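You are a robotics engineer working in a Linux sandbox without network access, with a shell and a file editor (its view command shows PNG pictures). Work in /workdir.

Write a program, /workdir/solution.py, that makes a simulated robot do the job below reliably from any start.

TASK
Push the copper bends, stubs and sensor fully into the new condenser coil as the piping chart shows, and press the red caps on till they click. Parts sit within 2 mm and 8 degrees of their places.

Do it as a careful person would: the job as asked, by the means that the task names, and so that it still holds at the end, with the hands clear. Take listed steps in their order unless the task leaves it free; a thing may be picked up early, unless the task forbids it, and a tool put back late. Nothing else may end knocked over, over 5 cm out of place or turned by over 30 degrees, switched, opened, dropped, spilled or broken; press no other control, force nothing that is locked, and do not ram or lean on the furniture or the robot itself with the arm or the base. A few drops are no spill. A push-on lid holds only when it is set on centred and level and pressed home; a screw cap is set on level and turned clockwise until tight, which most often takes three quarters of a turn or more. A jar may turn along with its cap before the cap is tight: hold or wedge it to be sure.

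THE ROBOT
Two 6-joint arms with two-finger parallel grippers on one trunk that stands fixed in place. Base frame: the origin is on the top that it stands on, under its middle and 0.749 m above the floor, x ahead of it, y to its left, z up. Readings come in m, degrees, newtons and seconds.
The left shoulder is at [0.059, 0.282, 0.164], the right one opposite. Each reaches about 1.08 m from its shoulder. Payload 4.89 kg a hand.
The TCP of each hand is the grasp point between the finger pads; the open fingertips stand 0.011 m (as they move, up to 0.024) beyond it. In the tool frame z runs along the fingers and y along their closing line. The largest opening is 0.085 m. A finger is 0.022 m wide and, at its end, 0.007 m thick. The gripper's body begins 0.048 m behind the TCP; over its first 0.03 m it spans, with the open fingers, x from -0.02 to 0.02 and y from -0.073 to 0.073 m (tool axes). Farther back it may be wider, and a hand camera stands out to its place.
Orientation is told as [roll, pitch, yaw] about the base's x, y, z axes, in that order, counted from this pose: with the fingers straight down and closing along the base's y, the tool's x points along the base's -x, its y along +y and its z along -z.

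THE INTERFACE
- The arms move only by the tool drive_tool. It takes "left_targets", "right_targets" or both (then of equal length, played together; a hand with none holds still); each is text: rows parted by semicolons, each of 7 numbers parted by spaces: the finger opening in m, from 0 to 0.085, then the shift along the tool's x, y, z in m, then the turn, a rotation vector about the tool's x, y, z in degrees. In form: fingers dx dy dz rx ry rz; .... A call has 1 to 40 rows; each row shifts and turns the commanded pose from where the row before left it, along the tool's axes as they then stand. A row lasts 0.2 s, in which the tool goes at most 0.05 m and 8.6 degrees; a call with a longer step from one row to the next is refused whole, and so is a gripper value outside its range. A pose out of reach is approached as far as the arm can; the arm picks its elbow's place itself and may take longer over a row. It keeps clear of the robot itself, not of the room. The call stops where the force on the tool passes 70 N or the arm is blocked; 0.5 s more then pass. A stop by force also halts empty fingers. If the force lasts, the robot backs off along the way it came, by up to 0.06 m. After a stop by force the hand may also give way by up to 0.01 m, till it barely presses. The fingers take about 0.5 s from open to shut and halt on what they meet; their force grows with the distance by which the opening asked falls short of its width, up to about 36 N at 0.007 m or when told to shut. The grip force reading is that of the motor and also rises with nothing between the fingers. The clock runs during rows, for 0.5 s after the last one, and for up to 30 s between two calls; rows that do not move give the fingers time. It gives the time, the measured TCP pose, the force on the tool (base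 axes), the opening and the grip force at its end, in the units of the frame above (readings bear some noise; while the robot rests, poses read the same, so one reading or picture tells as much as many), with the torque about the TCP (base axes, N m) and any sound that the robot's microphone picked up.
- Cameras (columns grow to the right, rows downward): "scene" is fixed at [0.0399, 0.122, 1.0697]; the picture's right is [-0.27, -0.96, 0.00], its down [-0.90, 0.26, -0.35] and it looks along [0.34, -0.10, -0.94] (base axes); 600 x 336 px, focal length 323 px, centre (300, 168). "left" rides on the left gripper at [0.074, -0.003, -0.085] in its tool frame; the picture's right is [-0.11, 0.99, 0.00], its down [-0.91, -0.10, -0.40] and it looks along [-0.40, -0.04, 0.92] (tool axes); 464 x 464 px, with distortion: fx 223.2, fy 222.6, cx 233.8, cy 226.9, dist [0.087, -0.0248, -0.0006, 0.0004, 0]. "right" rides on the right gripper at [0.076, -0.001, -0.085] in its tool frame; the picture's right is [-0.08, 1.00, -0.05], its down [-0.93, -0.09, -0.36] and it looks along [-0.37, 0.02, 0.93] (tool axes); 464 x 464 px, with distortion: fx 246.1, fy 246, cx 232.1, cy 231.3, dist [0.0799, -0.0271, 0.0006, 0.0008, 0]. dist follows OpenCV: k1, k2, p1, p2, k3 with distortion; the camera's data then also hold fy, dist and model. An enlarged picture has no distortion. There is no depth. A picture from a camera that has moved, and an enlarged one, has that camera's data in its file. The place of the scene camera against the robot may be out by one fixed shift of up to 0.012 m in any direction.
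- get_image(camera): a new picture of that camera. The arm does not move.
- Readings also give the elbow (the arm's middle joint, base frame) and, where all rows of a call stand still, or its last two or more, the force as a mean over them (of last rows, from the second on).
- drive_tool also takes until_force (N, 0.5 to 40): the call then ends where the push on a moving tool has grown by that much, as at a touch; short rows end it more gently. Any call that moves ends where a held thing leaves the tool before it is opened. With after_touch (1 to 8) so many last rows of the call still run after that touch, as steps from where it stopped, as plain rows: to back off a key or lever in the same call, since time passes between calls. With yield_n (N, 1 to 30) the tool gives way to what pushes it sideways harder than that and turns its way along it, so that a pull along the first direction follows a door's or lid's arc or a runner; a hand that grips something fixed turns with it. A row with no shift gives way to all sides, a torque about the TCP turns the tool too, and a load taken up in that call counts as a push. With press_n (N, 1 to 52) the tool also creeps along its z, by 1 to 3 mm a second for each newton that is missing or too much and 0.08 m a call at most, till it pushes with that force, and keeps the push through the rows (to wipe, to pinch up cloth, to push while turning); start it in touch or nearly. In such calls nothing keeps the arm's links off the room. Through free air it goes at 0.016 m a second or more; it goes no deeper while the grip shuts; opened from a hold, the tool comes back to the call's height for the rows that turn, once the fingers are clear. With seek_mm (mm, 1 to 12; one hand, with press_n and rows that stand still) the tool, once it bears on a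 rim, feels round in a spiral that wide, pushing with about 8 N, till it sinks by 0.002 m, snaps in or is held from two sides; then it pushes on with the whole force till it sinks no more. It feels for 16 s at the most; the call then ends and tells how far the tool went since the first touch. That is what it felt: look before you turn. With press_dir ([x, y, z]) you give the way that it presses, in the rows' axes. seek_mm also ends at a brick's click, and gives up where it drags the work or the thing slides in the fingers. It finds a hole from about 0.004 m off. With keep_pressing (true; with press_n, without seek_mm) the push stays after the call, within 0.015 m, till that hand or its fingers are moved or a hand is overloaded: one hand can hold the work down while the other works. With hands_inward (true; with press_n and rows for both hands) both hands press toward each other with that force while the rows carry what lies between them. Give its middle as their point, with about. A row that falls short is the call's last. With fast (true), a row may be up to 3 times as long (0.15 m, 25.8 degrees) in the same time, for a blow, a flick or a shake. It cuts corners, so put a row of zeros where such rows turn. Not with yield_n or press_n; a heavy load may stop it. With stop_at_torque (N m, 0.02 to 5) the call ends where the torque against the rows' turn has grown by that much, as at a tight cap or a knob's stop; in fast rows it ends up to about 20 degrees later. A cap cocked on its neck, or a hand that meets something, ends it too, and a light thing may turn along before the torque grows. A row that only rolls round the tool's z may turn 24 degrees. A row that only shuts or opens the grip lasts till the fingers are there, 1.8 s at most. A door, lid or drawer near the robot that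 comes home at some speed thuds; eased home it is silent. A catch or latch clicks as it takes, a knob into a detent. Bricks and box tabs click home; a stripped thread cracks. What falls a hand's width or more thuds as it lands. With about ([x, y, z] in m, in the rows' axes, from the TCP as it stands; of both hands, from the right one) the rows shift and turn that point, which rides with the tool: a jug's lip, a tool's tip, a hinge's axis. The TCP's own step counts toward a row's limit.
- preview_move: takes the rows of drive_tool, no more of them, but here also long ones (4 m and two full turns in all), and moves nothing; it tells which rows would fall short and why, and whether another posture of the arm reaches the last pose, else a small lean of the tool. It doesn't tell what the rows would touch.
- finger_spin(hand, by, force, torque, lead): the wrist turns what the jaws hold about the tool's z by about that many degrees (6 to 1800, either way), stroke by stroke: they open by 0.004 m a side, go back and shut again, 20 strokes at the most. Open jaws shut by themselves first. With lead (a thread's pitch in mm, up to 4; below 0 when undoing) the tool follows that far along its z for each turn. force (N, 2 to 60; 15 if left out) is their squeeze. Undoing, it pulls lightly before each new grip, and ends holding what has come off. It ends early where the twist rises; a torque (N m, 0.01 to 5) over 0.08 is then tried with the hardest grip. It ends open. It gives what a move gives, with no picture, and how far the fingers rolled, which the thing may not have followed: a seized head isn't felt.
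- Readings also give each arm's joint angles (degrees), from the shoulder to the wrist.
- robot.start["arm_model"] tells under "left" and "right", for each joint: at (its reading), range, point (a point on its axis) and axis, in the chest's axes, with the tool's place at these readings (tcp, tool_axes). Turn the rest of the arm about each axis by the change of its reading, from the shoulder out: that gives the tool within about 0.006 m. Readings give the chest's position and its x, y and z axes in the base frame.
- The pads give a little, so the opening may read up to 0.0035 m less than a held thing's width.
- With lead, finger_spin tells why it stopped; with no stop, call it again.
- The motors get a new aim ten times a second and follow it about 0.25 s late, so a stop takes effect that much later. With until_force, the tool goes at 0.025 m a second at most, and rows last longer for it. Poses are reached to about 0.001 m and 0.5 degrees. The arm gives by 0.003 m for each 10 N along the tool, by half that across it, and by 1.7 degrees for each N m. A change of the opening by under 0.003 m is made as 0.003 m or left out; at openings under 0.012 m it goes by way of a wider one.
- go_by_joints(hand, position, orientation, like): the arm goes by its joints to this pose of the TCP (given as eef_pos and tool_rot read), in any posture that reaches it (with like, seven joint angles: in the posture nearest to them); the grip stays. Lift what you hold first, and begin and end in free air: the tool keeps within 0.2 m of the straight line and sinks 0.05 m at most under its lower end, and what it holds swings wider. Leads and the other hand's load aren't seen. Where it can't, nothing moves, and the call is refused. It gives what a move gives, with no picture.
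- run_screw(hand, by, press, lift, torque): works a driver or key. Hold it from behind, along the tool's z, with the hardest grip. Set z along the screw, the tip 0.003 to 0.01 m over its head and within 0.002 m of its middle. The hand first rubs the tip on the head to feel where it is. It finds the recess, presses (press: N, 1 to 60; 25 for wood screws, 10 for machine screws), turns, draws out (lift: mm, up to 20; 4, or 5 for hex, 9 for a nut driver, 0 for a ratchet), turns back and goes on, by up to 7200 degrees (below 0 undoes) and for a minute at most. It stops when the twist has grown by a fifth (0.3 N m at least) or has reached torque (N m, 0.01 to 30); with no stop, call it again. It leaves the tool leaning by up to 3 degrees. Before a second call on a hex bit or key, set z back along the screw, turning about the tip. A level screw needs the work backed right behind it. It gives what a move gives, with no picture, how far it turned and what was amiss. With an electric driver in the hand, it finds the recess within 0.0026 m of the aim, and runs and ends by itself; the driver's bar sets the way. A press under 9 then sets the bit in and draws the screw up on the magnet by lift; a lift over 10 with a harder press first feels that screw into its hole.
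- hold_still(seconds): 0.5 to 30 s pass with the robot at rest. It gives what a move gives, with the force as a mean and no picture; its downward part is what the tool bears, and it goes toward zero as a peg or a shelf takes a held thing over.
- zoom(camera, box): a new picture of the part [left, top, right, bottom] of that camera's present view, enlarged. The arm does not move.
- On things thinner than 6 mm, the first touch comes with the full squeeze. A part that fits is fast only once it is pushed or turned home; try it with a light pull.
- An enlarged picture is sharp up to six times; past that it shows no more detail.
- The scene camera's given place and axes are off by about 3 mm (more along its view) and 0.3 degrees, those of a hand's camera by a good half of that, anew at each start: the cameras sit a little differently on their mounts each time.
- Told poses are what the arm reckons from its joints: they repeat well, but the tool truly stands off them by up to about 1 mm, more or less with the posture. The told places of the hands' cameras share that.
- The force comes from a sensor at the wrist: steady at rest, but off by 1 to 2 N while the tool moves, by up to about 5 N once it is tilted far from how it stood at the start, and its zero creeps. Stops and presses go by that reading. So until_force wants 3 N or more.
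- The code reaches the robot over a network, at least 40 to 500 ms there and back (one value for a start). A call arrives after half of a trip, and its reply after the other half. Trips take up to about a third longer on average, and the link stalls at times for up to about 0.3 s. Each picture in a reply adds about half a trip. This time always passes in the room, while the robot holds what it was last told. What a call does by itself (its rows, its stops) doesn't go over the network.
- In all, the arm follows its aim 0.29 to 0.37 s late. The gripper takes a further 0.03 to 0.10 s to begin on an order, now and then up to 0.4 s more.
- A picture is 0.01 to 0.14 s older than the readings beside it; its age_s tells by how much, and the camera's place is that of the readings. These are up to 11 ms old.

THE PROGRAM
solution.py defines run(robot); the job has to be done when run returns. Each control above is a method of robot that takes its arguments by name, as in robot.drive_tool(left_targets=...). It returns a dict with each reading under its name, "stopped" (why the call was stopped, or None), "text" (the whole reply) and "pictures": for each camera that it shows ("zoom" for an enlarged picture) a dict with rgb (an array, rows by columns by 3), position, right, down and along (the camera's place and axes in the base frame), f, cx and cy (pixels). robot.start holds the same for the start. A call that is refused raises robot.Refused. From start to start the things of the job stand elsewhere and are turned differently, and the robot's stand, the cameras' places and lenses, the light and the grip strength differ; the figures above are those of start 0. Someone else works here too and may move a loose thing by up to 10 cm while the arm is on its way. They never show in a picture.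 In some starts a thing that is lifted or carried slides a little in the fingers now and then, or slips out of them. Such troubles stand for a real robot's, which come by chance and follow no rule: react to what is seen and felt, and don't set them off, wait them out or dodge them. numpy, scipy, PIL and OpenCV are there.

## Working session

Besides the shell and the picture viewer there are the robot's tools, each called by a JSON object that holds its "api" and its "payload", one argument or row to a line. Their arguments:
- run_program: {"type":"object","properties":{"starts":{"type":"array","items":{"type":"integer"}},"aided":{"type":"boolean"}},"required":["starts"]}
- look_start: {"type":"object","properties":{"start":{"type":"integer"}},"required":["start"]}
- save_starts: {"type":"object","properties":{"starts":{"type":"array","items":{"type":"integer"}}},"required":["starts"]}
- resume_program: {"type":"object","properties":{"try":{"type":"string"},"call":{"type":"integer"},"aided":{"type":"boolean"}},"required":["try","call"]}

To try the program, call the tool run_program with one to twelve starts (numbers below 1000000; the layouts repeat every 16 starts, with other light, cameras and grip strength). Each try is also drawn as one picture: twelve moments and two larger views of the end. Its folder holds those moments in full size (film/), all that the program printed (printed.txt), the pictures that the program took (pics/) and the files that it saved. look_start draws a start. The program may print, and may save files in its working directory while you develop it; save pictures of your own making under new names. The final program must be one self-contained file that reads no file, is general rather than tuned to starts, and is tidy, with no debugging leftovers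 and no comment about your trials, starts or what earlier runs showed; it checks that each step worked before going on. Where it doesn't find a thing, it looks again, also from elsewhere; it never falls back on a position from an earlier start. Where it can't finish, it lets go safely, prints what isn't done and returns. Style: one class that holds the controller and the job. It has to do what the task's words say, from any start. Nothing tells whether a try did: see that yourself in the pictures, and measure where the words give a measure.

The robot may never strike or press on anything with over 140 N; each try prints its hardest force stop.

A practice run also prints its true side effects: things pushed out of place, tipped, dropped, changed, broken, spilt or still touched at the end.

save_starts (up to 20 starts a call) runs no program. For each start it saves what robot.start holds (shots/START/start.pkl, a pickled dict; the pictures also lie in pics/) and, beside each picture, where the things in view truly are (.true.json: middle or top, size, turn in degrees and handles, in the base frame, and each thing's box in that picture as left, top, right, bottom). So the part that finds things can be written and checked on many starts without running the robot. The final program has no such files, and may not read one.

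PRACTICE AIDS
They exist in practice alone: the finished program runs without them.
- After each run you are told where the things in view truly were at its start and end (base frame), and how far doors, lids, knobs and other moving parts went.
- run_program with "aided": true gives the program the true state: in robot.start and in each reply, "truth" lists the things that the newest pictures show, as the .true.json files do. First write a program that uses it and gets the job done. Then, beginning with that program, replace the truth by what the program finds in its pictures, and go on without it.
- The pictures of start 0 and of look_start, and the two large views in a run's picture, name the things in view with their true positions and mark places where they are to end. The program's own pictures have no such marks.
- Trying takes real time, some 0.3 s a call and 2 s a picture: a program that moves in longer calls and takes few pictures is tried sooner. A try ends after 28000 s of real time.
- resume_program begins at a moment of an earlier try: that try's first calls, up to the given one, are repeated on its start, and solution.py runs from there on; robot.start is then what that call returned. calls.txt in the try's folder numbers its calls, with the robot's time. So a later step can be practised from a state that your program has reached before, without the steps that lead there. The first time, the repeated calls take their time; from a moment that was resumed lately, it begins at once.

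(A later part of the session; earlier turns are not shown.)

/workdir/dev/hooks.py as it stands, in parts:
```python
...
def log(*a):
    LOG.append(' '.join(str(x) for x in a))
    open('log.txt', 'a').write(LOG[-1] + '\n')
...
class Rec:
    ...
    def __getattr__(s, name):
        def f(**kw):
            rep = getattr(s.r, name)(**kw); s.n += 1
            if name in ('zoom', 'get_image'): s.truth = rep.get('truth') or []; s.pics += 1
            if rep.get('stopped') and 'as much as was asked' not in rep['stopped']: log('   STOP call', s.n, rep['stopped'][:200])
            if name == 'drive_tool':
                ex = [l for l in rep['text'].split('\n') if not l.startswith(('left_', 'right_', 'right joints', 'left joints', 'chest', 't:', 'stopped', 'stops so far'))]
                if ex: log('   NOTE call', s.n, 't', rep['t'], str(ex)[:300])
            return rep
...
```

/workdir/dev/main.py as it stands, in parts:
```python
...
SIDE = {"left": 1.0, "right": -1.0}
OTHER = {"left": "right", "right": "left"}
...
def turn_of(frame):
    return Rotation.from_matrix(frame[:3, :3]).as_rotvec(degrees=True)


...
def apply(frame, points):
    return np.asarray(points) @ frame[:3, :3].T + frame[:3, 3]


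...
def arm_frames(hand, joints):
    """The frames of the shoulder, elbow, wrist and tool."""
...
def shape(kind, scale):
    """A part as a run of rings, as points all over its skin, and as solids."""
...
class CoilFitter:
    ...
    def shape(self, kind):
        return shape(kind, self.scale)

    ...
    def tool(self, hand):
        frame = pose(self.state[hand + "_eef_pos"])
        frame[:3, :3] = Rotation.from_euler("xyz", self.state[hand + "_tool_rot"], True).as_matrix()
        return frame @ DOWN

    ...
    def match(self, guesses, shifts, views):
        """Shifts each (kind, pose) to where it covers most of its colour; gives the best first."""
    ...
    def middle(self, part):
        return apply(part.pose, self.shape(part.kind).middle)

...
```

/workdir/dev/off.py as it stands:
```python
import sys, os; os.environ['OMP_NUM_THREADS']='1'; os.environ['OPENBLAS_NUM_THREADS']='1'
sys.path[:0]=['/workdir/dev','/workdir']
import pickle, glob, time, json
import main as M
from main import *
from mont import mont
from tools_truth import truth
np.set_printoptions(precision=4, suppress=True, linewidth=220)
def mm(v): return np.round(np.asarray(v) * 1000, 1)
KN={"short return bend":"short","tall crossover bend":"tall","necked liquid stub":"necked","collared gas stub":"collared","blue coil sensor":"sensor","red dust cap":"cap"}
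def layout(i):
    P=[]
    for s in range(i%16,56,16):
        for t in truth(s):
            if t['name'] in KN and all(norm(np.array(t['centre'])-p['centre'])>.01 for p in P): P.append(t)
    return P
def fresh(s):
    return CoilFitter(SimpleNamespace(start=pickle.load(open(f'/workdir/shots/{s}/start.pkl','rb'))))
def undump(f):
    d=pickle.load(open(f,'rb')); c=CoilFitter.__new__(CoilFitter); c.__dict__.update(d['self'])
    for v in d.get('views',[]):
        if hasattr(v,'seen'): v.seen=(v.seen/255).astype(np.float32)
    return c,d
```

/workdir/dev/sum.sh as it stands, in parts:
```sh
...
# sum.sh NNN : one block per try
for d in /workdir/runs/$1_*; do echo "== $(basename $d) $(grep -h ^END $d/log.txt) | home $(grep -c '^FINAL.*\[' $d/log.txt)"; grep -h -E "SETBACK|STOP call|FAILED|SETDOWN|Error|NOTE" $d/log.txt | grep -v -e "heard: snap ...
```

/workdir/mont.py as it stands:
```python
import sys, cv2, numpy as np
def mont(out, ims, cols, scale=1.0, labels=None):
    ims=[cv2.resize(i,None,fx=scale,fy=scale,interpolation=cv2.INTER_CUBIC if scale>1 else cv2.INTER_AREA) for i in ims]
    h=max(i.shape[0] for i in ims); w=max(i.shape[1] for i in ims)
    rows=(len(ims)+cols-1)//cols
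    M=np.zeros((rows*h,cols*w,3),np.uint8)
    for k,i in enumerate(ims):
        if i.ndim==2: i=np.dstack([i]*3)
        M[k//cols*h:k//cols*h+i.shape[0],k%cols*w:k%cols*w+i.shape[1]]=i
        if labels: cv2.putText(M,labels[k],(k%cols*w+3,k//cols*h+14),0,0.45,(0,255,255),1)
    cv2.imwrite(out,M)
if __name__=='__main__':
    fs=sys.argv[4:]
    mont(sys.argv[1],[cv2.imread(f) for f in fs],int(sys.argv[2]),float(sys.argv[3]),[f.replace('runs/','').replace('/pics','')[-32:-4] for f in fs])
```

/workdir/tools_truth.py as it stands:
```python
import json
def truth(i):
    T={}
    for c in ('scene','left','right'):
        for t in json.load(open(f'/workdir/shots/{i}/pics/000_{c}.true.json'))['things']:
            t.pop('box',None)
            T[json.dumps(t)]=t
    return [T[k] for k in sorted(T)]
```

```bash
cd /workdir && awk '/call 240 t/{f=1} /call 491 t/{f=0} f' runs/014_start17/log.txt | grep -v "^    S" | cut -c1-175 | head -70
```

```text
   NOTE call 240 t 492.4 ['heard: thud']
SETBACK the short bend has slipped call 240 t 492.4 ['handle', 'handle', 'measure_held', 'travel', 'go', 'follow', '<genexpr>', 'drive', 'check_grip']
survey 23 call 265 cpu 4.8
HANDLE short [ 658.  -350.4   17.6] call 265 t 527.8 cpu 24
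  fit 24 2 q 0.95 short at [ 658.3 -350.    17.2] tilt 0.5 ERR [ 0.3  0.  -0.8] truetilt 0 dyaw -0.1
  pick right w 41.4 cost 2.2 tooltilt 1 room 4.8 q [ -6.  29. 104. 133.  90.   6.] call 269
  picked 41.6 t 554.8
  held 25 q 0.71 foot moved [-1.7  0.4 -0.7] [-0.2 -2.9 -0.7] short at [479.5 -57.6 225.7] tilt 2.7 ERR [ 1.5  0.4 -0.3] truetilt 1 dyaw -8.5
  SETDOWN [ 236.9 -203.    -0. ] upright call 280
  feel [ 0.2 -0.6  5. ] [0.1, 0.5, 0.6]
HANDLE short [ 236.9 -203.    17.6] call 285 t 577.7 cpu 26
  fit 26 2 q 0.92 short at [ 235.5 -204.6   17.2] tilt 0.1 ERR [ 0.5  0.4 -0.8] truetilt 0 dyaw -0.1
  pick right w 11.5 cost -0.4 tooltilt 0 room 41.3 q [ 22. -18. 153. 136.  90. 104.] call 289
  picked 11.9 t 598.5
  held 27 q 0.92 foot moved [-0.7 -0.1 -0.4] [ 0.2  0.1 -0.3] short at [485.6 -61.5 211.7] tilt 0.5 ERR [ 0.6  0.5 -0.3] truetilt 1 dyaw -0.0
  insert back 10-back 11 tooltilt 0 room 12.5 call 299
  feel [ 0.  -0.5  6.7] [0.0, 0.0, 1.5]
  feel [-0.3 -0.6  0.5] [-0.4, 0.0, 1.4]
  press short right from [ 0.5 -0.2 -0.3] to [-0.4 -0.8 -1. ] [-3.0, 0.7, 51.5] 
HANDLE short [ 554.2 -283.1    5.8] call 313 t 634.2 cpu 27
  fit 28 2 q 0.74 short at [ 552.1 -282.4    5.8] tilt 91.5 ERR [ 1.1  0.6 -0.2] truetilt 90 dyaw 0.9
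  pick right w 41.4 cost 6.4 tooltilt 1 room 30.4 q [  0.  19. 121. 141.  89. -38.] call 317
  picked 41.6 t 666.0
  held 29 q 0.87 foot moved [0.2 0.1 0.5] [0.3 2.2 0.2] short at [480.3 -59.  222.1] tilt 87.8 ERR [ 0.3 -0.   0.1] truetilt 88 dyaw 0.8
  SETDOWN [ 236.9 -220.5    5.8] lying call 327
  feel [ 0.2 -0.8  5.1] [0.6, 0.1, 0.4]
HANDLE short [ 236.9 -203.     5.8] call 332 t 686.8 cpu 42
  fit 30 2 q 0.95 short at [ 237.3 -203.6    6. ] tilt 89.9 ERR [ 0.3 -0.6 -0. ] truetilt 90 dyaw -0.5
  pick right w 41.4 cost 5.9 tooltilt 60 room 16.4 q [ 51.  24. 122.  93. 123. -22.] call 336
  picked 41.6 t 713.2
  held 31 q 0.90 foot moved [-0.7 -0.3 -0.2] [ 0.6  1.1 -0.1] short at [495.9 -67.  224.1] tilt 31.4 ERR [0.9 0.  0.1] truetilt 30 dyaw -0.3
  SETDOWN [ 236.9 -220.5    5.8] lying call 346
  feel [0.9 0.  4.3] [3.1, -3.6, -4.4]
HANDLE short [ 236.9 -203.     5.8] call 351 t 734.5 cpu 50
  fit 32 2 q 0.95 short at [ 238.3 -204.2    5.7] tilt 91.3 ERR [ 0.3 -1.2 -0.3] truetilt 90 dyaw -0.3
  pick right w 41.4 cost 8.9 tooltilt 61 room 14.1 q [ 51.  25. 122.  92. 123. -21.] call 355
  picked 41.6 t 761.0
  held 33 q 0.90 foot moved [-0.9  0.2 -0.1] [-0.1 -0.1  0. ] short at [495.8 -67.9 224.5] tilt 29.9 ERR [ 0.8 -0.9  0.5] truetilt 29 dyaw -0.2
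  SETDOWN [ 236.9 -220.5    5.8] lying call 365
  feel [0.3 0.1 5.2] [3.1, -3.2, -4.2]
HANDLE short [ 236.9 -203.     5.8] call 370 t 783.4 cpu 58
  fit 34 2 q 0.95 short at [ 236.8 -204.9    5.8] tilt 91.2 ERR [ 0.8 -0.9 -0.2] truetilt 90 dyaw -0.6
  pick right w 41.4 cost 11.9 tooltilt 61 room 16.9 q [ 52.  25. 123.  93. 124. -22.] call 374
  picked 41.6 t 810.7
  held 35 q 0.90 foot moved [-0.3 -0.3 -1.2] [-0.5  0.9 -1.9] short at [495.9 -67.7 225.5] tilt 31.1 ERR [0.9 0.3 0.5] truetilt 30 dyaw -0.4
  SETDOWN [ 239.  -202.6    2.7] lying call 384
  feel [ 0.4 -0.6  5.3] [0.7, 0.1, 0.8]
HANDLE short [ 248.1 -202.4   17.8] call 389 t 829.7 cpu 66
  fit 36 2 q 0.96 short at [ 249.7 -203.5    5.7] tilt 89.8 ERR [-0.3 -0.5 -0.3] truetilt 90 dyaw 0.2
  pick right w 41.4 cost 6.5 tooltilt 0 room 33.0 q [ 22. -11. 155. 144.  90.  20.] call 393
  picked 41.6 t 858.5
  held 37 q 0.87 foot moved [-0.2  0.1 -0.1] [ 0.2 -0.2  0.1] short at [488.9 -63.6 222.9] tilt 89.7 ERR [-0.1 -0.6 -0.1] truetilt 90 dyaw -0.1
  SETDOWN [ 236.9 -220.5    5.8] lying call 403
  feel [0.  0.8 5.4] [-0.5, -0.1, 1.3]
HANDLE short [ 236.9 -203.     5.8] call 408 t 881.7 cpu 79
  fit 38 2 q 0.96 short at [ 236.4 -202.8    5.8] tilt 91.5 ERR [ 0.4 -0.8 -0.2] truetilt 90 dyaw 0.2
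  pick right w 41.4 cost 15.0 tooltilt 61 room 13.4 q [ 52.  25. 122.  92. 123. -21.] call 412
  picked 41.6 t 906.1
  held 39 q 0.87 foot moved [-0.5  0.3 -1.5] [-2.8  2.5 -4.4] short at [495.3 -66.5 225.6] tilt 32.3 ERR [ 0.3 -0.5 -0.4] truetilt 32 dyaw -1.8
  SETDOWN [ 238.7 -203.     3.3] lying call 422
  feel [ 0.  -0.   5.4] [0.4, 0.2, 0.1]
HANDLE short [ 248.  -203.    18.2] call 427 t 924.6 cpu 87
  fit 40 2 q 0.96 short at [ 242.8 -202.1    5.9] tilt 90.2 ERR [-0.2 -0.1 -0.1] truetilt 90 dyaw 0.9
  pick right w 41.4 cost 6.6 tooltilt 15 room 30.6 q [ 19.  -7. 147. 125.  87.  13.] call 431
  picked 41.6 t 955.5
  held 41 q 0.87 foot moved [-0.3 -0.3  0.3] [-0.2 -0.1 -0.5] short at [497.7 -68.  220.8] tilt 75.2 ERR [-0.3  0.  -0.2] truetilt 75 dyaw 0.2
  SETDOWN [213.2  93.6   5.8] lying call 441
  feel [ 0.8 -0.3  5.2] [-0.6, 0.7, 1.2]
HANDLE short [213.2  76.    5.8] call 446 t 977.1 cpu 104
  fit 42 2 q 0.95 short at [213.9  75.6   5.6] tilt 90.7 ERR [-0.1  0.6 -0.4] truetilt 90 dyaw 0.2
```

```bash
cd /workdir && for d in runs/014_*; do echo "$(basename $d) picks $(grep -c '^  picked' $d/log.txt) slips $(grep -c 'has slipped' $d/log.txt) setdowns $(grep -c SETDOWN $d/log.txt) surveys $(grep -c ^survey $d/log.txt)"; done; for d in runs/014_*; do awk -v n=$(basename $d) '/^HANDLE/{k=$2;h=""} /^  pick /{p=$0} /^  picked/{t=$4;w=$2} /^  held/{h=$0} /left the tool/{print n,k,substr(p,8,48),w,"t0",t,"|",substr($0,9,9),substr(h,10,52)}' $d/log.txt; done | cut -c5-170
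```

```text
014_start13 picks 18 slips 0 setdowns 1 surveys 1
014_start14 picks 20 slips 0 setdowns 5 surveys 8
014_start16 picks 13 slips 0 setdowns 0 surveys 8
014_start17 picks 28 slips 1 setdowns 10 surveys 3
014_start18 picks 24 slips 2 setdowns 6 surveys 4
014_start20 picks 25 slips 3 setdowns 7 surveys 11
014_start21 picks 26 slips 4 setdowns 8 surveys 10
014_start22 picks 17 slips 0 setdowns 0 surveys 3
014_start23 picks 29 slips 2 setdowns 10 surveys 3
014_start26 picks 27 slips 2 setdowns 10 surveys 9
014_start27 picks 22 slips 2 setdowns 3 surveys 3
014_start31 picks 17 slips 0 setdowns 0 surveys 7
start17 short right w 11.5 cost -1.2 tooltilt 0 room 20.8 q [- 11.5 t0 489.3 | call 240  
start18 short right w 11.8 cost -0.1 tooltilt 0 room 36.5 q [  12.0 t0 397.3 | call 220  
start18 short right w 42.4 cost 8.2 tooltilt 60 room 47.2 q [- 42.4 t0 673.4 | call 352   q 0.89 foot moved [ 0.  -0.7 -0.3] [ 0.7  1.2 -1.4]
start20 short left w 41.6 cost 7.0 tooltilt 1 room 7.7 q [ 28. 41.9 t0 476.8 | call 272   q 0.74 foot moved [-0.5  0.  -0.3] [-1.  -0.3  0. ]
start20 tall right w 11.6 cost -0.7 tooltilt 0 room 31.4 q [  11.5 t0 875.7 | call 461  
start20 necked right w 6.1 cost -0.4 tooltilt 15 room 33.3 q [- 6.1 t0 1296.7 | call 698  
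start21 short right w 43.3 cost 4.8 tooltilt 60 room 49.6 q [- 43.7 t0 548.2 | call 287  
start21 short right w 43.3 cost 5.4 tooltilt 32 room 34.1 q [- 43.7 t0 675.5 | call 329   q 0.87 foot moved [-0.9  0.   0.7] [-0.3 -1.8  0.1]
start21 short right w 12.1 cost -1.5 tooltilt 1 room 58.9 q [- 12.3 t0 865.2 | call 409   q 0.91 foot moved [ 0.5 -1.9  0.6] [ 0.6  1.1 -0.1]
start21 short right w 12.1 cost -1.3 tooltilt 1 room 16.0 q [- 12.3 t0 1049.3 | call 486  
start23 tall left w 11.6 cost -0.2 tooltilt 0 room 31.1 q [ 1 11.5 t0 1062.2 | call 453   q 0.81 foot moved [-0.1  0.5  0.1] [-0.2  0.6 -0.1]
start23 tall right w 11.6 cost -1.6 tooltilt 0 room 59.4 q [- 11.5 t0 1245.7 | call 542   q 0.90 foot moved [-0.1  1.1 -1.1] [-1.1  0.1  0. ]
start26 short right w 11.9 cost -0.6 tooltilt 1 room 26.2 q [  12.1 t0 437.6 | call 241  
start26 necked right w 11.9 cost -1.5 tooltilt 2 room 42.9 q [- 12.1 t0 1368.0 | call 745   q 0.88 foot moved [ 0.4 -0.1 -0. ] [ 0.2  0.3 -0. ]
start27 tall right w 12.1 cost -0.1 tooltilt 0 room 33.0 q [  12.5 t0 601.5 | call 330  
start27 tall right w 12.1 cost -2.5 tooltilt 0 room 60.3 q [- 12.5 t0 788.8 | call 425  
start27 tall right w 66.5 cost 3.9 tooltilt 60 room 49.7 q [- 66.8 t0 840.0 | call 472   q 0.91 foot moved [ 0.7 -0.2  0.5] [-0.3  0.1  0.2]
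```

```bash
cd /workdir && awk '/call 241 t/{f=1} /call 453/{f=0} f' runs/014_start26/log.txt | grep -v "^    S" | cut -c1-175 | head -42; grep -E "SETBACK|FAILED" runs/014_start26/log.txt | cut -c1-110 | tail -n +9
```

```text
   NOTE call 241 t 439.4 ['heard: thud']
SETBACK the short bend has slipped call 241 t 439.4 ['handle', 'handle', 'measure_held', 'travel', 'go', 'follow', '<genexpr>', 'drive', 'check_grip']
survey 22 call 266 cpu 5.0
HANDLE short [ 229.7 -190.9   13.3] call 266 t 468.7 cpu 28
  fit 23 2 q 0.91 short at [ 228.3 -192.7   13.5] tilt 0.9 ERR [ 0.3 -0.7 -0.5] truetilt 0 dyaw -1.0
  pick right w 11.9 cost -0.7 tooltilt 1 room 25.5 q [ 25. -16. 153. 136.  90.   0.] call 270
  picked 12.1 t 490.4
  held 24 q 0.89 foot moved [-0.5  0.3  3.7] [-0.5 -0.8  0.3] short at [ 444.3 -194.7  201.5] tilt 0.7 ERR [-0.7 -0.7 -4.5] truetilt 1 dyaw -0.4
  insert front 9-back 9 tooltilt 1 room 17.2 call 281
  feel [-0.   0.2 -3.5] [0.9, 0.5, 0.4]
  INSERT FAILED
  held 25 q 0.89 foot moved [-0.1  0.1 -0.2] [-0.2 -0.   0.1] short at [ 443.8 -194.4  202.9] tilt 1.0 ERR [-0.2 -0.4 -4.1] truetilt 1 dyaw -0.9
  insert front 9-back 9 tooltilt 1 room 17.2 call 289
  feel [-0.   0.2 -3.2] [0.3, 0.3, 0.1]
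  INSERT FAILED
  held 26 q 0.89 foot moved [ 0.1 -0.1  0. ] [ 0.1  0.1 -0.1] short at [ 444.5 -194.9  202. ] tilt 0.7 ERR [-0.5 -0.9 -4. ] truetilt 1 dyaw -0.0
  insert front 9-back 9 tooltilt 1 room 17.2 call 297
  feel [-0.1  0.3 -3.2] [0.8, 0.5, 0.3]
  INSERT FAILED
  SETDOWN [ 525.6 -441.5   -4.9] upright call 301
  feel [0.2 0.  2.1] [0.6, 0.1, 0.1]
HANDLE short [ 525.6 -441.5   13.3] call 306 t 551.5 cpu 30
  fit 27 2 q 0.92 short at [ 525.6 -441.8   12.7] tilt 0.4 ERR [-1.4 -0.8 -1.3] truetilt 0 dyaw 0.5
  pick right w 11.9 cost -1.5 tooltilt 0 room 53.7 q [-20.  12. 127. 139.  90. -20.] call 310
  picked 12.1 t 565.5
  held 28 q 0.89 foot moved [-0.4  0.   2.5] [-0.7  0.7  0.4] short at [ 444.9 -194.8  202.5] tilt 0.9 ERR [-0.1 -0.8 -3.5] truetilt 2 dyaw -0.6
  insert front 9-back 9 tooltilt 1 room 16.6 call 320
  feel [ 0.9  0.2 -3.2] [0.4, 0.5, 0.4]
  INSERT FAILED
  held 29 q 0.89 foot moved [ 0.3  0.1 -0.4] [-0.4 -0.1  0.1] short at [ 443.3 -193.7  202.7] tilt 1.5 ERR [-0.7 -0.7 -4.3] truetilt 2 dyaw -0.8
  insert front 9-back 9 tooltilt 1 room 16.1 call 328
  feel [ 0.2  0.1 -3. ] [0.2, 0.3, 0.1]
  press short right from [ 0.  -0.4 -0.9] to [-0.9 -0.8 -1.3] [-6.9, 2.2, 49.8] 
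HANDLE short [ 463.1 -303.8    1.1] call 340 t 608.3 cpu 31
  fit 30 2 q 0.92 short at [ 463.4 -303.4    1.4] tilt 89.9 ERR [ 0.4 -1.4  0.4] truetilt 90 dyaw -0.8
  pick right w 42.8 cost 6.9 tooltilt 1 room 9.1 q [ -2.  10. 135. 144.  91.  15.] call 344
  picked 42.8 t 634.4
  held 31 q 0.86 foot moved [0.8 0.1 3.4] [-0.6  0.9  0.2] short at [ 446.3 -195.7  212.7] tilt 89.0 ERR [ 0.3 -0.7 -3.3] truetilt 90 dyaw -0.7
  SETDOWN [ 538.5 -428.7    1.1] lying call 354
  feel [0.9 0.2 2. ] [0.4, 0.6, -0.2]
HANDLE short [ 525.6 -441.5    1.1] call 359 t 652.6 cpu 42
  fit 32 2 q 0.94 short at [ 526.9 -441.8    1.5] tilt 87.7 ERR [-0.1  0.2  0.5] truetilt 90 dyaw -0.4
  INSERT FAILED
  INSERT FAILED
  INSERT FAILED
  INSERT FAILED
  INSERT FAILED
  INSERT FAILED
  INSERT FAILED
  INSERT FAILED
  INSERT FAILED
  INSERT FAILED
SETBACK the collared stub has slipped call 745 t 1408.3 ['handle', 'handle', 'measure_held', 'travel', 'go', '
  INSERT FAILED
```

```bash
cd /workdir/dev && cat > t5.py <<'E'
from off import *
for d_ in sorted(glob.glob('../runs/'+sys.argv[1])):
    R={}
    for f in sorted(glob.glob(d_+'/*_held.pkl')):
        c,d=undump(f); r=d['result']; h=c.worker
        p=c.middle(r)
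        T=[t for t in d['truth'] if KN.get(t['name'])==r.kind and t['centre'][2]>.17]
        if not T: continue
        tl=c.tool(h); R.setdefault(h,[]).append(np.r_[apply(tl,p)-T[0]['centre'],apply(tl@c.held.pose,c.shape(r.kind).middle)-T[0]['centre']])
    for h in R: print(d_[8:],h[0],len(R[h]),'fit,prior',mm(np.median(R[h],0)),'sd',mm(np.std(R[h],0)),'trim',mm(c.trim[OTHER[h]][:3,3]),np.round(turn_of(c.trim[OTHER[h]]),2))
E
python3 t5.py '014_*'
```

```text
014_start13 l 7 fit,prior [ 0.5  0.6 -0.4 -0.1  0.5 -0.7] sd [4.1 2.8 4.6 0.3 0.6 0.4] trim [ 0.9  0.  -1.3] [ 0.2   0.22 -0.17]
014_start13 r 11 fit,prior [-0.   0.3  0.   0.   0.2 -0.2] sd [0.2 0.6 0.5 0.4 0.4 0.7] trim [ 1.2 -1.  -2.2] [-0.16 -0.09 -0.16]
014_start14 l 3 fit,prior [-0.3  0.4 -0.4 -0.6 -0.7 -0.9] sd [9.  5.2 6.2 0.2 0.6 0.2] trim [ 1.1  0.4 -1.5] [-0.17 -0.09  0.17]
014_start14 r 12 fit,prior [ 0.5  0.6  0.1 -0.4  0.5 -1. ] sd [0.2 0.7 0.5 0.3 0.3 0.6] trim [-1.6 -1.  -2.6] [ 0.04 -0.   -0.07]
014_start16 l 7 fit,prior [ 0.5  0.  -0.3 -0.1  0.2 -0.6] sd [0.4 0.3 0.3 0.6 0.4 0.6] trim [ 0.5  0.7 -5.1] [-0.08 -0.16 -0.03]
014_start16 r 6 fit,prior [ 0.1 -0.2  0.5 -0.1 -0.3 -0.2] sd [0.3 0.5 0.4 0.3 0.4 0.7] trim [ 0.   0.  -5.2] [-0.13 -0.11 -0.38]
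014_start17 l 10 fit,prior [ 0.5  0.3 -0.   0.4  0.4 -0.5] sd [5.7 3.5 1.6 0.5 0.4 0.9] trim [-1.1 -0.3  2. ] [-0.18  0.05 -0.24]
014_start17 r 17 fit,prior [ 0.9  0.1  0.1  0.  -0.2  0. ] sd [0.5 0.5 0.3 0.5 0.5 0.5] trim [ 0.7  0.5 -3.3] [ 0.01  0.   -0.01]
014_start18 l 11 fit,prior [-0.2 -0.  -0.2 -0.1 -0.2 -0.7] sd [0.5 0.2 0.5 0.3 0.3 0.7] trim [ 0.6  0.  -0.9] [0.14 0.1  0.15]
014_start18 r 12 fit,prior [ 0.2 -0.1  0.2 -0.3  0.1 -0.3] sd [0.5 0.5 0.6 0.5 0.3 0.6] trim [ 0.4 -0.2 -3.7] [ 0.11 -0.12  0.1 ]
014_start20 l 13 fit,prior [-0.2  0.3 -0.2 -0.1  0.3 -0.8] sd [0.6 0.3 0.4 0.5 0.4 0.5] trim [-1.  -0.2  2.5] [-0.05  0.13 -0.06]
014_start20 r 10 fit,prior [ 1.  -0.6  0.8 -0.5  0.2 -0.2] sd [0.6 1.1 0.3 0.5 0.4 0.5] trim [-0.2 -0.4 -1.2] [-0.04  0.    0.11]
014_start21 l 6 fit,prior [ 0.8 -0.4  1.4  0.9 -0.  -0.4] sd [0.3 0.5 0.5 0.7 0.4 2.7] trim [ 0.9  1.7 -2.2] [ 0.18 -0.37 -0.06]
014_start21 r 21 fit,prior [ 0.3  0.  -1.1 -0.5  0.  -0.8] sd [0.5 0.7 0.5 0.7 0.5 0.7] trim [-0.7  0.3  2.4] [ 0.11  0.1  -0.1 ]
014_start22 l 8 fit,prior [ 0.1 -0.1 -0.5 -0.5  0.2 -1.2] sd [0.3 0.5 0.3 0.4 0.6 0.5] trim [-1.9 -1.3  3.1] [-0.16 -0.17 -0.15]
014_start22 r 9 fit,prior [-0.4  0.6  1.4 -0.6  0.5 -0.6] sd [0.6 0.4 0.4 0.5 0.3 0.4] trim [-0.6  1.8 -1.9] [-0.12  0.05  0.  ]
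014_start23 l 9 fit,prior [-0.1 -0.1 -0.5 -0.2 -0.3 -0.4] sd [0.5 0.4 0.3 0.5 0.4 0.6] trim [-0.2 -1.4 -3. ] [-0.04 -0.03  0.09]
014_start23 r 20 fit,prior [ 0.1 -0.1  0.2  0.2 -0.3 -0.9] sd [0.6 0.4 0.4 0.6 0.4 0.5] trim [-0.7  0.1 -0.6] [ 0.16 -0.07  0.17]
014_start26 l 6 fit,prior [ 0.8 -0.5 -1.2  1.5 -0.5 -0.2] sd [0.4 0.4 0.3 0.5 0.5 1. ] trim [-1.7  1.9 -2.1] [0.12 0.14 0.02]
014_start26 r 33 fit,prior [-0.5 -0.7 -3.7 -0.4 -0.6 -1.4] sd [0.4 0.3 0.5 0.6 0.4 1.8] trim [-2.   0.  -0.5] [ 0.18 -0.3  -0.32]
014_start27 l 2 fit,prior [ 0.5  0.1 -0.8  0.4  0.3 -1.3] sd [0.  0.1 0.1 0.5 0.2 0.7] trim [ 0.8  0.1 -2.3] [-0.12  0.01  0.12]
014_start27 r 18 fit,prior [-0.3  0.1 -0.8 -0.2  0.3 -1.1] sd [0.5 0.7 0.4 0.4 0.5 0.6] trim [-0.1 -0.5  1.3] [ 0.24 -0.   -0.34]
014_start31 l 9 fit,prior [ 0.1  0.4 -0.  -0.1  0.3 -0.7] sd [0.3 0.3 0.4 0.3 0.5 0.4] trim [-0.3  0.9 -0.5] [ 0.01 -0.17 -0.22]
014_start31 r 7 fit,prior [ 0.8 -0.3  0.8 -0.2 -0.1 -0.9] sd [0.6 0.8 0.4 0.3 0.4 0.3] trim [-0.1 -1.8 -4. ] [-0.1  -0.14 -0.06]
```

```bash
cd /workdir/dev && grep -h -B1 "not seen well" ../runs/014_start{13,14,17}/log.txt | cut -c1-160; python3 show.py 14:26:24 14:13:23 14:14:9 14:17:11 2>&1 | tail -3
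```

```text
  held 23 q 0.00 foot moved [ -0.9   0.  -10.7] [  0. -48.   0.] short at [435.6 -13.6 229.5] tilt 13.2 ERR [-11.4   8.4  12.5] truetilt 35 dyaw -0.1
SETBACK the short bend is not seen well in the fingers call 281 t 564.0 ['handle', 'handle', 'measure_held']
--
  held 9 q 0.00 foot moved [-36.5   0.  -15.7] [  0. -48.   0.] short at [ 336.9 -106.4  219.4] tilt 32.9 ERR [-19.1  10.6  12.4] truetilt 15 dyaw -0.2
SETBACK the short bend is not seen well in the fingers call 90 t 161.8 ['handle', 'handle', 'measure_held']
--
  held 11 q 0.00 foot moved [-37.2   0.   -4.5] [  0. -48.  -0.] short at [488.3  12.9 218. ] tilt 18.2 ERR [ 19.3 -11.1   5. ] truetilt 31 dyaw 0.1
SETBACK the short bend is not seen well in the fingers call 118 t 238.0 ['handle', 'handle', 'measure_held']
```

View /workdir/pics/a.png

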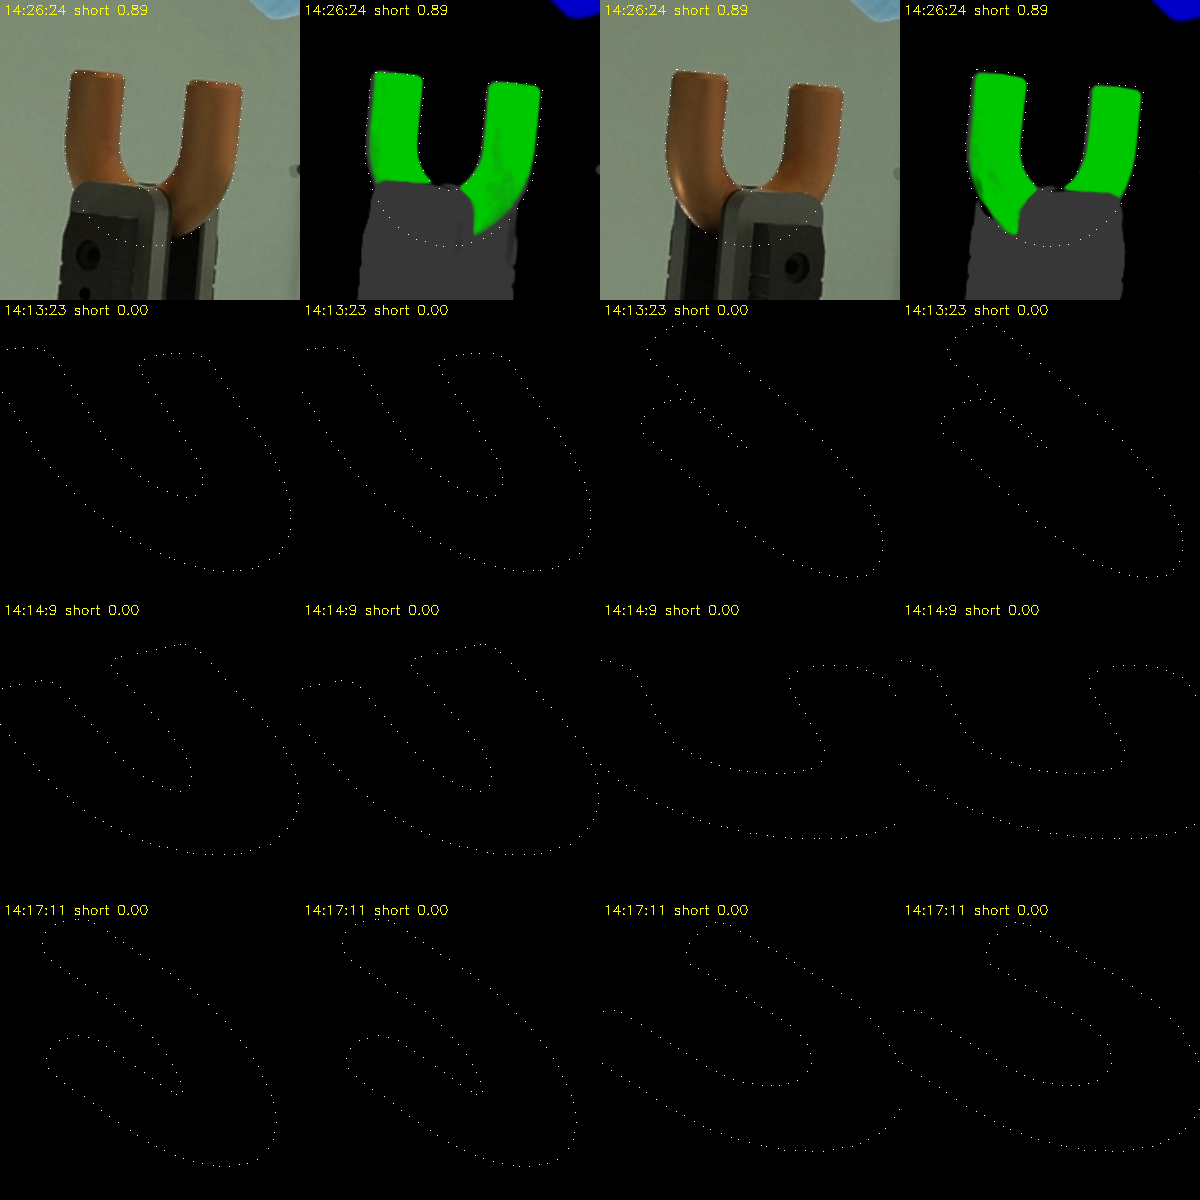

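```bash
cd /workdir && awk '/call 30[0-9] t/{f=1} f' runs/014_start14/log.txt | grep -v -e "^    S" -e "leant on" -e "^  feel" -e "^  press" -e FINAL -e "^  insert" -e picked| cut -c1-150 | head -48; sed -n '310,316p' runs/014_start14/calls.txt | cut -c1-150; ls runs/014_start14 | grep setback
```

```text
310 578.2 s drive_tool
311 579.7 s drive_tool
312 582.1 s drive_tool
313 582.2 s zoom
314 585.5 s drive_tool
315 588.3 s drive_tool
316 591.4 s drive_tool
010_setback.pkl
027_setback.pkl
029_setback.pkl
030_setback.pkl
040_setback.pkl
053_setback.pkl
056_setback.pkl
058_setback.pkl
062_setback.pkl
```

```bash
cd /workdir && awk '/call 31[0-9] t/{f=1} f' runs/014_start14/log.txt | grep -v -e "^    S" -e "leant on" -e "^  feel" -e "^  press" -e FINAL -e "^  insert" -e picked| cut -c1-150 | head -62; cd dev; python3 - <<'E'
from off import *
c,d=undump('../runs/014_start14/027_setback.pkl')
print(c.state['text'][:900]); print(c.work)
for h in SIDE:
    fr=arm_frames(h,np.delete(c.state[h+'_joint angles'],2)); print([mm(f[:3,3]) for f in fr], mm(apply(fr[0],(0,.138,0))), mm(apply(fr[0],(0,.138,.425))))
E
```

```text
HANDLE tall [ 296.8 -462.2   30.7] call 311 t 579.7 cpu 20
   STOP call 314 stopped in row 12 (right hand): the arm was blocked (upper arm on something outside); the commanded pose is now the measured one
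SETBACK the right hand was held up call 314 t 585.5 ['handle', 'handle', 'examine', 'travel', 'go']
HANDLE tall [261.3 145.7  30.7] call 315 t 588.3 cpu 21
  fit 28 2 q 0.89 tall at [260.5 145.6  30.4] tilt 0.2 ERR [ 0.5  0.6 -1.6] truetilt 0 dyaw 0.2
  pick left w 12.1 cost 0.4 tooltilt 0 room 32.7 q [ 31.  -9. 143. 134.  90. -56.] call 319
   STOP call 327 stopped in row 5 (right hand): the arm was blocked (upper arm on something outside); the commanded pose is now the measured one
SETBACK the right hand was held up call 327 t 610.1 ['handle', 'handle', 'measure_held', 'travel', 'go']
  SETDOWN [346.9 -35.1  -3.9] upright call 328
HANDLE tall [346.9 -35.1  22.7] call 333 t 624.0 cpu 22
   STOP call 335 stopped in row 2 (right hand): the arm was blocked (upper arm on something outside); the commanded pose is now the measured one
SETBACK the right hand was held up call 335 t 630.0 ['handle', 'handle', 'examine', 'travel', 'go']
HANDLE tall [346.9 -35.1  22.7] call 335 t 630.0 cpu 22
   NOTE call 338 t 636.3 ['hardest press of base, trunk or arm so far: 78 N']
  fit 31 2 q 0.96 tall at [346.6 -33.3  23.4] tilt 0.1 ERR [-0.4  0.7 -0.6] truetilt 0 dyaw -0.3
  pick right w 12.1 cost -0.0 tooltilt 0 room 37.1 q [ 37.  11. 123. 135.  90.  37.] call 339
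   NOTE call 340 t 638.7 ['hardest press of base, trunk or arm so far: 78 N']
   NOTE call 341 t 640.5 ['hardest press of base, trunk or arm so far: 78 N']
   NOTE call 343 t 644.1 ['hardest press of base, trunk or arm so far: 78 N']
   NOTE call 344 t 645.8 ['hardest press of base, trunk or arm so far: 78 N']
   NOTE call 345 t 647.6 ['hardest press of base, trunk or arm so far: 78 N']
   NOTE call 346 t 649.2 ['hardest press of base, trunk or arm so far: 78 N']
   NOTE call 347 t 653.5 ['hardest press of base, trunk or arm so far: 78 N']
   NOTE call 348 t 655.6 ['hardest press of base, trunk or arm so far: 78 N']
   NOTE call 350 t 658.5 ['hardest press of base, trunk or arm so far: 78 N']
  held 32 q 0.92 foot moved [-1.2  0.1 -0.4] [-0.2  0.3  0.1] tall at [ 356.7 -193.7  197.3] tilt 0.4 ERR [0.7 1.3 0.3] truetilt 0 dyaw 0.1
   NOTE call 352 t 660.6 ['hardest press of base, trunk or arm so far: 78 N']
   NOTE call 353 t 662.6 ['hardest press of base, trunk or arm so far: 78 N']
   NOTE call 354 t 666.0 ['hardest press of base, trunk or arm so far: 78 N']
   NOTE call 355 t 667.5 ['hardest press of base, trunk or arm so far: 78 N']
   NOTE call 356 t 668.7 ['hardest press of base, trunk or arm so far: 78 N']
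   NOTE call 357 t 670.1 ['hardest press of base, trunk or arm so far: 78 N']
   NOTE call 358 t 671.2 ['hardest press of base, trunk or arm so far: 78 N']
   NOTE call 359 t 673.4 ['hardest press of base, trunk or arm so far: 78 N']
   NOTE call 360 t 676.0 ['hardest press of base, trunk or arm so far: 78 N']
   NOTE call 361 t 677.5 ['hardest press of base, trunk or arm so far: 78 N']
   NOTE call 362 t 678.7 ['hardest press of base, trunk or arm so far: 78 N']
   NOTE call 363 t 680.1 ['hardest press of base, trunk or arm so far: 78 N']
HANDLE tall [ 296.8 -462.2   30.7] call 363 t 680.1 cpu 23
   NOTE call 364 t 682.8 ['hardest press of base, trunk or arm so far: 78 N']
   NOTE call 366 t 685.6 ['hardest press of base, trunk or arm so far: 78 N']
  fit 33 2 q 0.93 tall at [ 296.8 -463.2   30.9] tilt 0.4 ERR [-0.2  0.8 -1.1] truetilt 0 dyaw 0.4
  pick right w 12.1 cost -1.3 tooltilt 0 room 33.2 q [-45. -33. 155. 122.  90.  42.] call 367
   NOTE call 368 t 687.8 ['hardest press of base, trunk or arm so far: 78 N']
   NOTE call 369 t 692.5 ['hardest press of base, trunk or arm so far: 78 N']
   NOTE call 371 t 696.1 ['hardest press of base, trunk or arm so far: 78 N']
   NOTE call 372 t 697.5 ['hardest press of base, trunk or arm so far: 78 N']
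   NOTE call 373 t 699.4 ['hardest press of base, trunk or arm so far: 78 N']
   NOTE call 374 t 702.0 ['hardest press of base, trunk or arm so far: 78 N']
   NOTE call 376 t 704.9 ['hardest press of base, trunk or arm so far: 78 N']
  held 34 q 0.92 foot moved [-1.6 -0.7 -1.1] [ 0.1 -0.2  0.1] tall at [ 357.9 -193.7  198.6] tilt 0.3 ERR [ 0.9  1.3 -0.4] truetilt 0 dyaw 0.2
   NOTE call 378 t 707.5 ['hardest press of base, trunk or arm so far: 78 N']
   NOTE call 379 t 709.4 ['hardest press of base, trunk or arm so far: 78 N']
   NOTE call 380 t 712.9 ['hardest press of base, trunk or arm so far: 78 N']
   NOTE call 381 t 714.3 ['hardest press of base, trunk or arm so far: 78 N']
   NOTE call 382 t 715.6 ['hardest press of base, trunk or arm so far: 78 N']
   NOTE call 383 t 717.0 ['hardest press of base, trunk or arm so far: 78 N']
   NOTE call 384 t 718.0 ['hardest press of base, trunk or arm so far: 78 N']
   NOTE call 385 t 720.3 ['hardest press of base, trunk or arm so far: 78 N']
   NOTE call 386 t 722.9 ['hardest press of base, trunk or arm so far: 78 N']
   NOTE call 387 t 724.4 ['hardest press of base, trunk or arm so far: 78 N']
   NOTE call 388 t 725.6 ['hardest press of base, trunk or arm so far: 78 N']
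t: 585.5
left_eef_pos: [0.3361, 0.1448, 0.2309]
left_tool_rot: [-0.1, -64.0, -86.3]
left_wrist_force: [-2.7, 1.1, -1.2]
left_torque: [-0.25, -0.13, 0.31]
left_opening: 0.0852
left_grip_force: 0.0
left_joint angles: [-17.4, -31.2, 0.0, 143.1, 85.9, 29.3, -119.2]
left_elbow: [-0.148, 0.3469, 0.5269]
right_eef_pos: [0.3315, -0.5311, 0.1721]
right_tool_rot: [1.6, -1.3, -135.6]
right_wrist_force: [0.8, -1.1, 0.4]
right_torque: [0.18, 0.11, 0.01]
right_opening: 0.0
right_grip_force: 29.0
right_joint angles: [-48.3, -30.7, 0.0, 138.3, 109.3, 91.2, 87.3]
right_elbow: [-0.0789, -0.253, 0.5292]
right joints allow a turn about the tool's z of: [80.0, -260.0]
the right upper arm leant on something, up to 60 N
chest position: [0.0, -0.0001, 0.1639]
chest axes: [[1.0, 0.0, 0.0003], [0.0, 1.0, -0.0003], [-0.0003, 0.0003, 1.0]]
hardest press of base, trunk or arm so far: 55 N
stops so far: 1
stopped in 
[[ 0.9983 -0.0584  0.      0.2341]
 [ 0.0584  0.9983  0.     -0.1619]
 [ 0.      0.      1.     -0.0039]
 [ 0.      0.      0.      1.    ]]
[array([ 60., 420., 164.]), array([-150.1,  354.2,  527.5]), array([237.1, 335.1, 381.3]), array([336.4, 145. , 231. ])] [101.3 288.3 164. ] [-108.8  222.5  527.5]
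[array([  60., -420.,  164.]), array([ -84.3, -258. ,  529.4]), array([ 264.3, -447.8,  410.9]), array([ 331.8, -531.2,  172. ])] [ 163.  -328.2  164. ] [  18.7 -166.2  529.4]
```

```bash
cd /workdir && sed -i "s/'stopped', 'stops so far'/'stopped', 'stops so far', 'hardest press'/" dev/hooks.py; cat > dev/lg.sh <<'E'
#!/bin/bash
# lg.sh run start fromcall lines
awk -v c=$3 '{ if (match($0,/call [0-9]+/)) { n=substr($0,RSTART+5,RLENGTH-5)+0; if (n>=c) f=1 } } f' /workdir/runs/$1_start$2/log.txt | grep -v -e "^    S" -e "hardest press" -e "heard: snap" -e FINAL -e picked ${5:+-e "^  feel" -e "^  press"} | sed -e "s/'handle', 'handle', //" -e "s/  */ /g" | cut -c1-150 | head -$4
E
chmod +x dev/lg.sh; dev/lg.sh 014 14 440 64 1
```

```text
HANDLE necked [395.5 108.5 18.4] call 441 t 817.5 cpu 28
 fit 39 2 q 0.92 necked at [394.9 109.5 18.8] tilt 0.6 ERR [-0.1 0.5 -0.2] truetilt 0
 pick right w 6.4 cost 0.1 tooltilt 1 room 48.6 q [ 45. 29. 99. 128. 89. 41.] call 446
 STOP call 453 stopped in row 22 (right hand): the arm was blocked (upper arm on something outside); the commanded pose is now the measured one
SETBACK the right hand was held up call 453 t 850.0 ['measure_held', 'travel', 'park', 'go']
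 SETDOWN [ 477.1 -548.3 -3.9] upright call 453
HANDLE necked [ 477.1 -548.3 18.4] call 458 t 860.2 cpu 29
 fit 41 2 q 0.89 necked at [ 476.3 -548.7 18.3] tilt 0.3 ERR [ 0.3 0.3 -0.7] truetilt 0
 pick right w 6.4 cost -1.9 tooltilt 0 room 60.2 q [-35. 7. 131. 138. 90. -35.] call 462
 held 42 q 0.91 foot moved [-0.2 0. -1.2] [ 0. 0.6 -0. ] necked at [ 357.1 -195.2 202.2] tilt 0.4 ERR [ 0.1 -0.2 0.2] truetilt 1
 insert back 6 tooltilt 0 room 5.2 call 473
 STOP call 496 stopped in row 3 (right hand): the arm was blocked (upper arm on something outside); the commanded pose is now the measured one
 STOP call 497 stopped in row 2 (right hand): the arm was blocked (upper arm on something outside); the commanded pose is now the measured one
 STOP call 498 stopped in row 20 (right hand): the arm was blocked (upper arm on something outside); the commanded pose is now the measured one
 STOP call 499 stopped in row 4 (right hand): the arm was blocked (upper arm on something outside); the commanded pose is now the measured one
 STOP call 500 stopped in row 2 (right hand): the arm was blocked (upper arm on something outside); the commanded pose is now the measured one
 STOP call 501 stopped in row 2 (right hand): the arm was blocked (upper arm on something outside); the commanded pose is now the measured one
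 STOP call 502 stopped in row 2 (right hand): the arm was blocked (upper arm on something outside); the commanded pose is now the measured one
 STOP call 503 stopped in row 2 (right hand): the arm was blocked (upper arm on something outside); the commanded pose is now the measured one
survey 43 call 503 cpu 0.7
 STOP call 505 stopped in row 2 (right hand): the arm was blocked (upper arm on something outside); the commanded pose is now the measured one
 STOP call 512 stopped in row 3 (right hand): the arm was blocked (upper arm on something outside); the commanded pose is now the measured one
survey 44 call 526 cpu 1.3
 STOP call 533 stopped in row 6 (right hand): the arm was blocked (upper arm on something outside); the commanded pose is now the measured one
 STOP call 534 stopped in row 2 (right hand): the arm was blocked (upper arm on something outside); the commanded pose is now the measured one
 STOP call 535 stopped in row 2 (right hand): the arm was blocked (upper arm on something outside); the commanded pose is now the measured one
 STOP call 540 stopped in row 5 (right hand): the arm was blocked (upper arm on something outside); the commanded pose is now the measured one
survey 45 call 546 cpu 1.1
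HANDLE sensor [285.5 39. 17.1] call 546 t 1006.5 cpu 36
 fit 46 2 q 0.77 sensor at [284.7 39. 17.6] tilt 0.4 ERR [-0.3 0. -0.4] truetilt 0
 pick right w 11.5 cost -0.1 tooltilt 0 room 8.6 q [ 49. 16. 120. 136. 90. 46.] call 550
 held 47 q 0.79 foot moved [-1.6 -0.1 -0.9] [ 0.4 -0.1 -0.1] sensor at [ 358.4 -193.5 206.9] tilt 0.3 ERR [0.4 1.5 0.9] truetilt 0
 insert the well tooltilt 0 room 7.1 call 561
 STOP call 585 stopped in row 3 (right hand): the arm was blocked (upper arm on something outside); the commanded pose is now the measured one
 STOP call 586 stopped in row 2 (right hand): the arm was blocked (upper arm on something outside); the commanded pose is now the measured one
survey 48 call 598 cpu 1.0
 STOP call 599 stopped in row 2 (right hand): the arm was blocked; the commanded pose is now the measured one
 STOP call 600 stopped in row 2 (right hand): the arm was blocked; the commanded pose is now the measured one
 STOP call 605 stopped in row 3 (right hand): the arm was blocked (upper arm on something outside); the commanded pose is now the measured one
survey 49 call 618 cpu 1.0
 STOP call 625 stopped in row 6 (right hand): the arm was blocked (upper arm on something outside); the commanded pose is now the measured one
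 STOP call 626 stopped in row 2 (right hand): the arm was blocked (upper arm on something outside); the commanded pose is now the measured one
 STOP call 627 stopped in row 2 (right hand): the arm was blocked; the commanded pose is now the measured one
survey 50 call 639 cpu 0.9
HANDLE cap [ 276. -209.5 21.2] call 639 t 1155.3 cpu 42
 fit 51 2 q 0.33 cap at [ 274.9 -209.4 20.2] tilt 89.5
 fit 52 3 q 0.38 cap at [ 276.6 -213.2 21.6] tilt 1.1
SETBACK no cap is there on a closer look call 645 t 1171.0 ['examine']
 STOP call 655 stopped in row 3 (right hand): the arm was blocked; the commanded pose is now the measured one
 STOP call 656 stopped in row 2 (right hand): the arm was blocked (upper arm on something outside); the commanded pose is now the measured one
 STOP call 665 stopped in row 3 (right hand): the arm was blocked (upper arm on something outside); the commanded pose is now the measured one
 STOP call 666 stopped in row 5 (right hand): the arm was blocked (upper arm on something outside); the commanded pose is now the measured one
survey 54 call 666 cpu 0.9
HANDLE cap [ 341.9 -183.2 5.2] call 666 t 1198.4 cpu 45
 fit 55 2 q 0.93 cap at [ 340.3 -182.3 5.6] tilt 1.0
 pick right w 18.2 cost -0.6 tooltilt 1 room 8.6 q [ 18. 2. 143. 146. 89. 62.] call 670
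SETBACK the left hand was held up call 677 t 1226.8 ['measure_held', 'travel', 'go']
 SETDOWN [438.5 110.5 -3.9] upright call 678
HANDLE cap [438.5 110.5 4.7] call 684 t 1244.3 cpu 46
 fit 57 2 q 0.93 cap at [438.5 110.3 5.9] tilt 0.9
 pick right w 18.2 cost 0.1 tooltilt 1 room 38.5 q [ 42. 34. 96. 130. 89. 39.] call 688
 STOP call 695 stopped in row 23 (right hand): the arm was blocked (upper arm on something outside); the commanded pose is now the measured one
SETBACK the right hand was held up call 695 t 1269.3 ['measure_held', 'travel', 'park', 'go']
 SETDOWN [ 477.1 -548.3 -3.9] upright call 695
```

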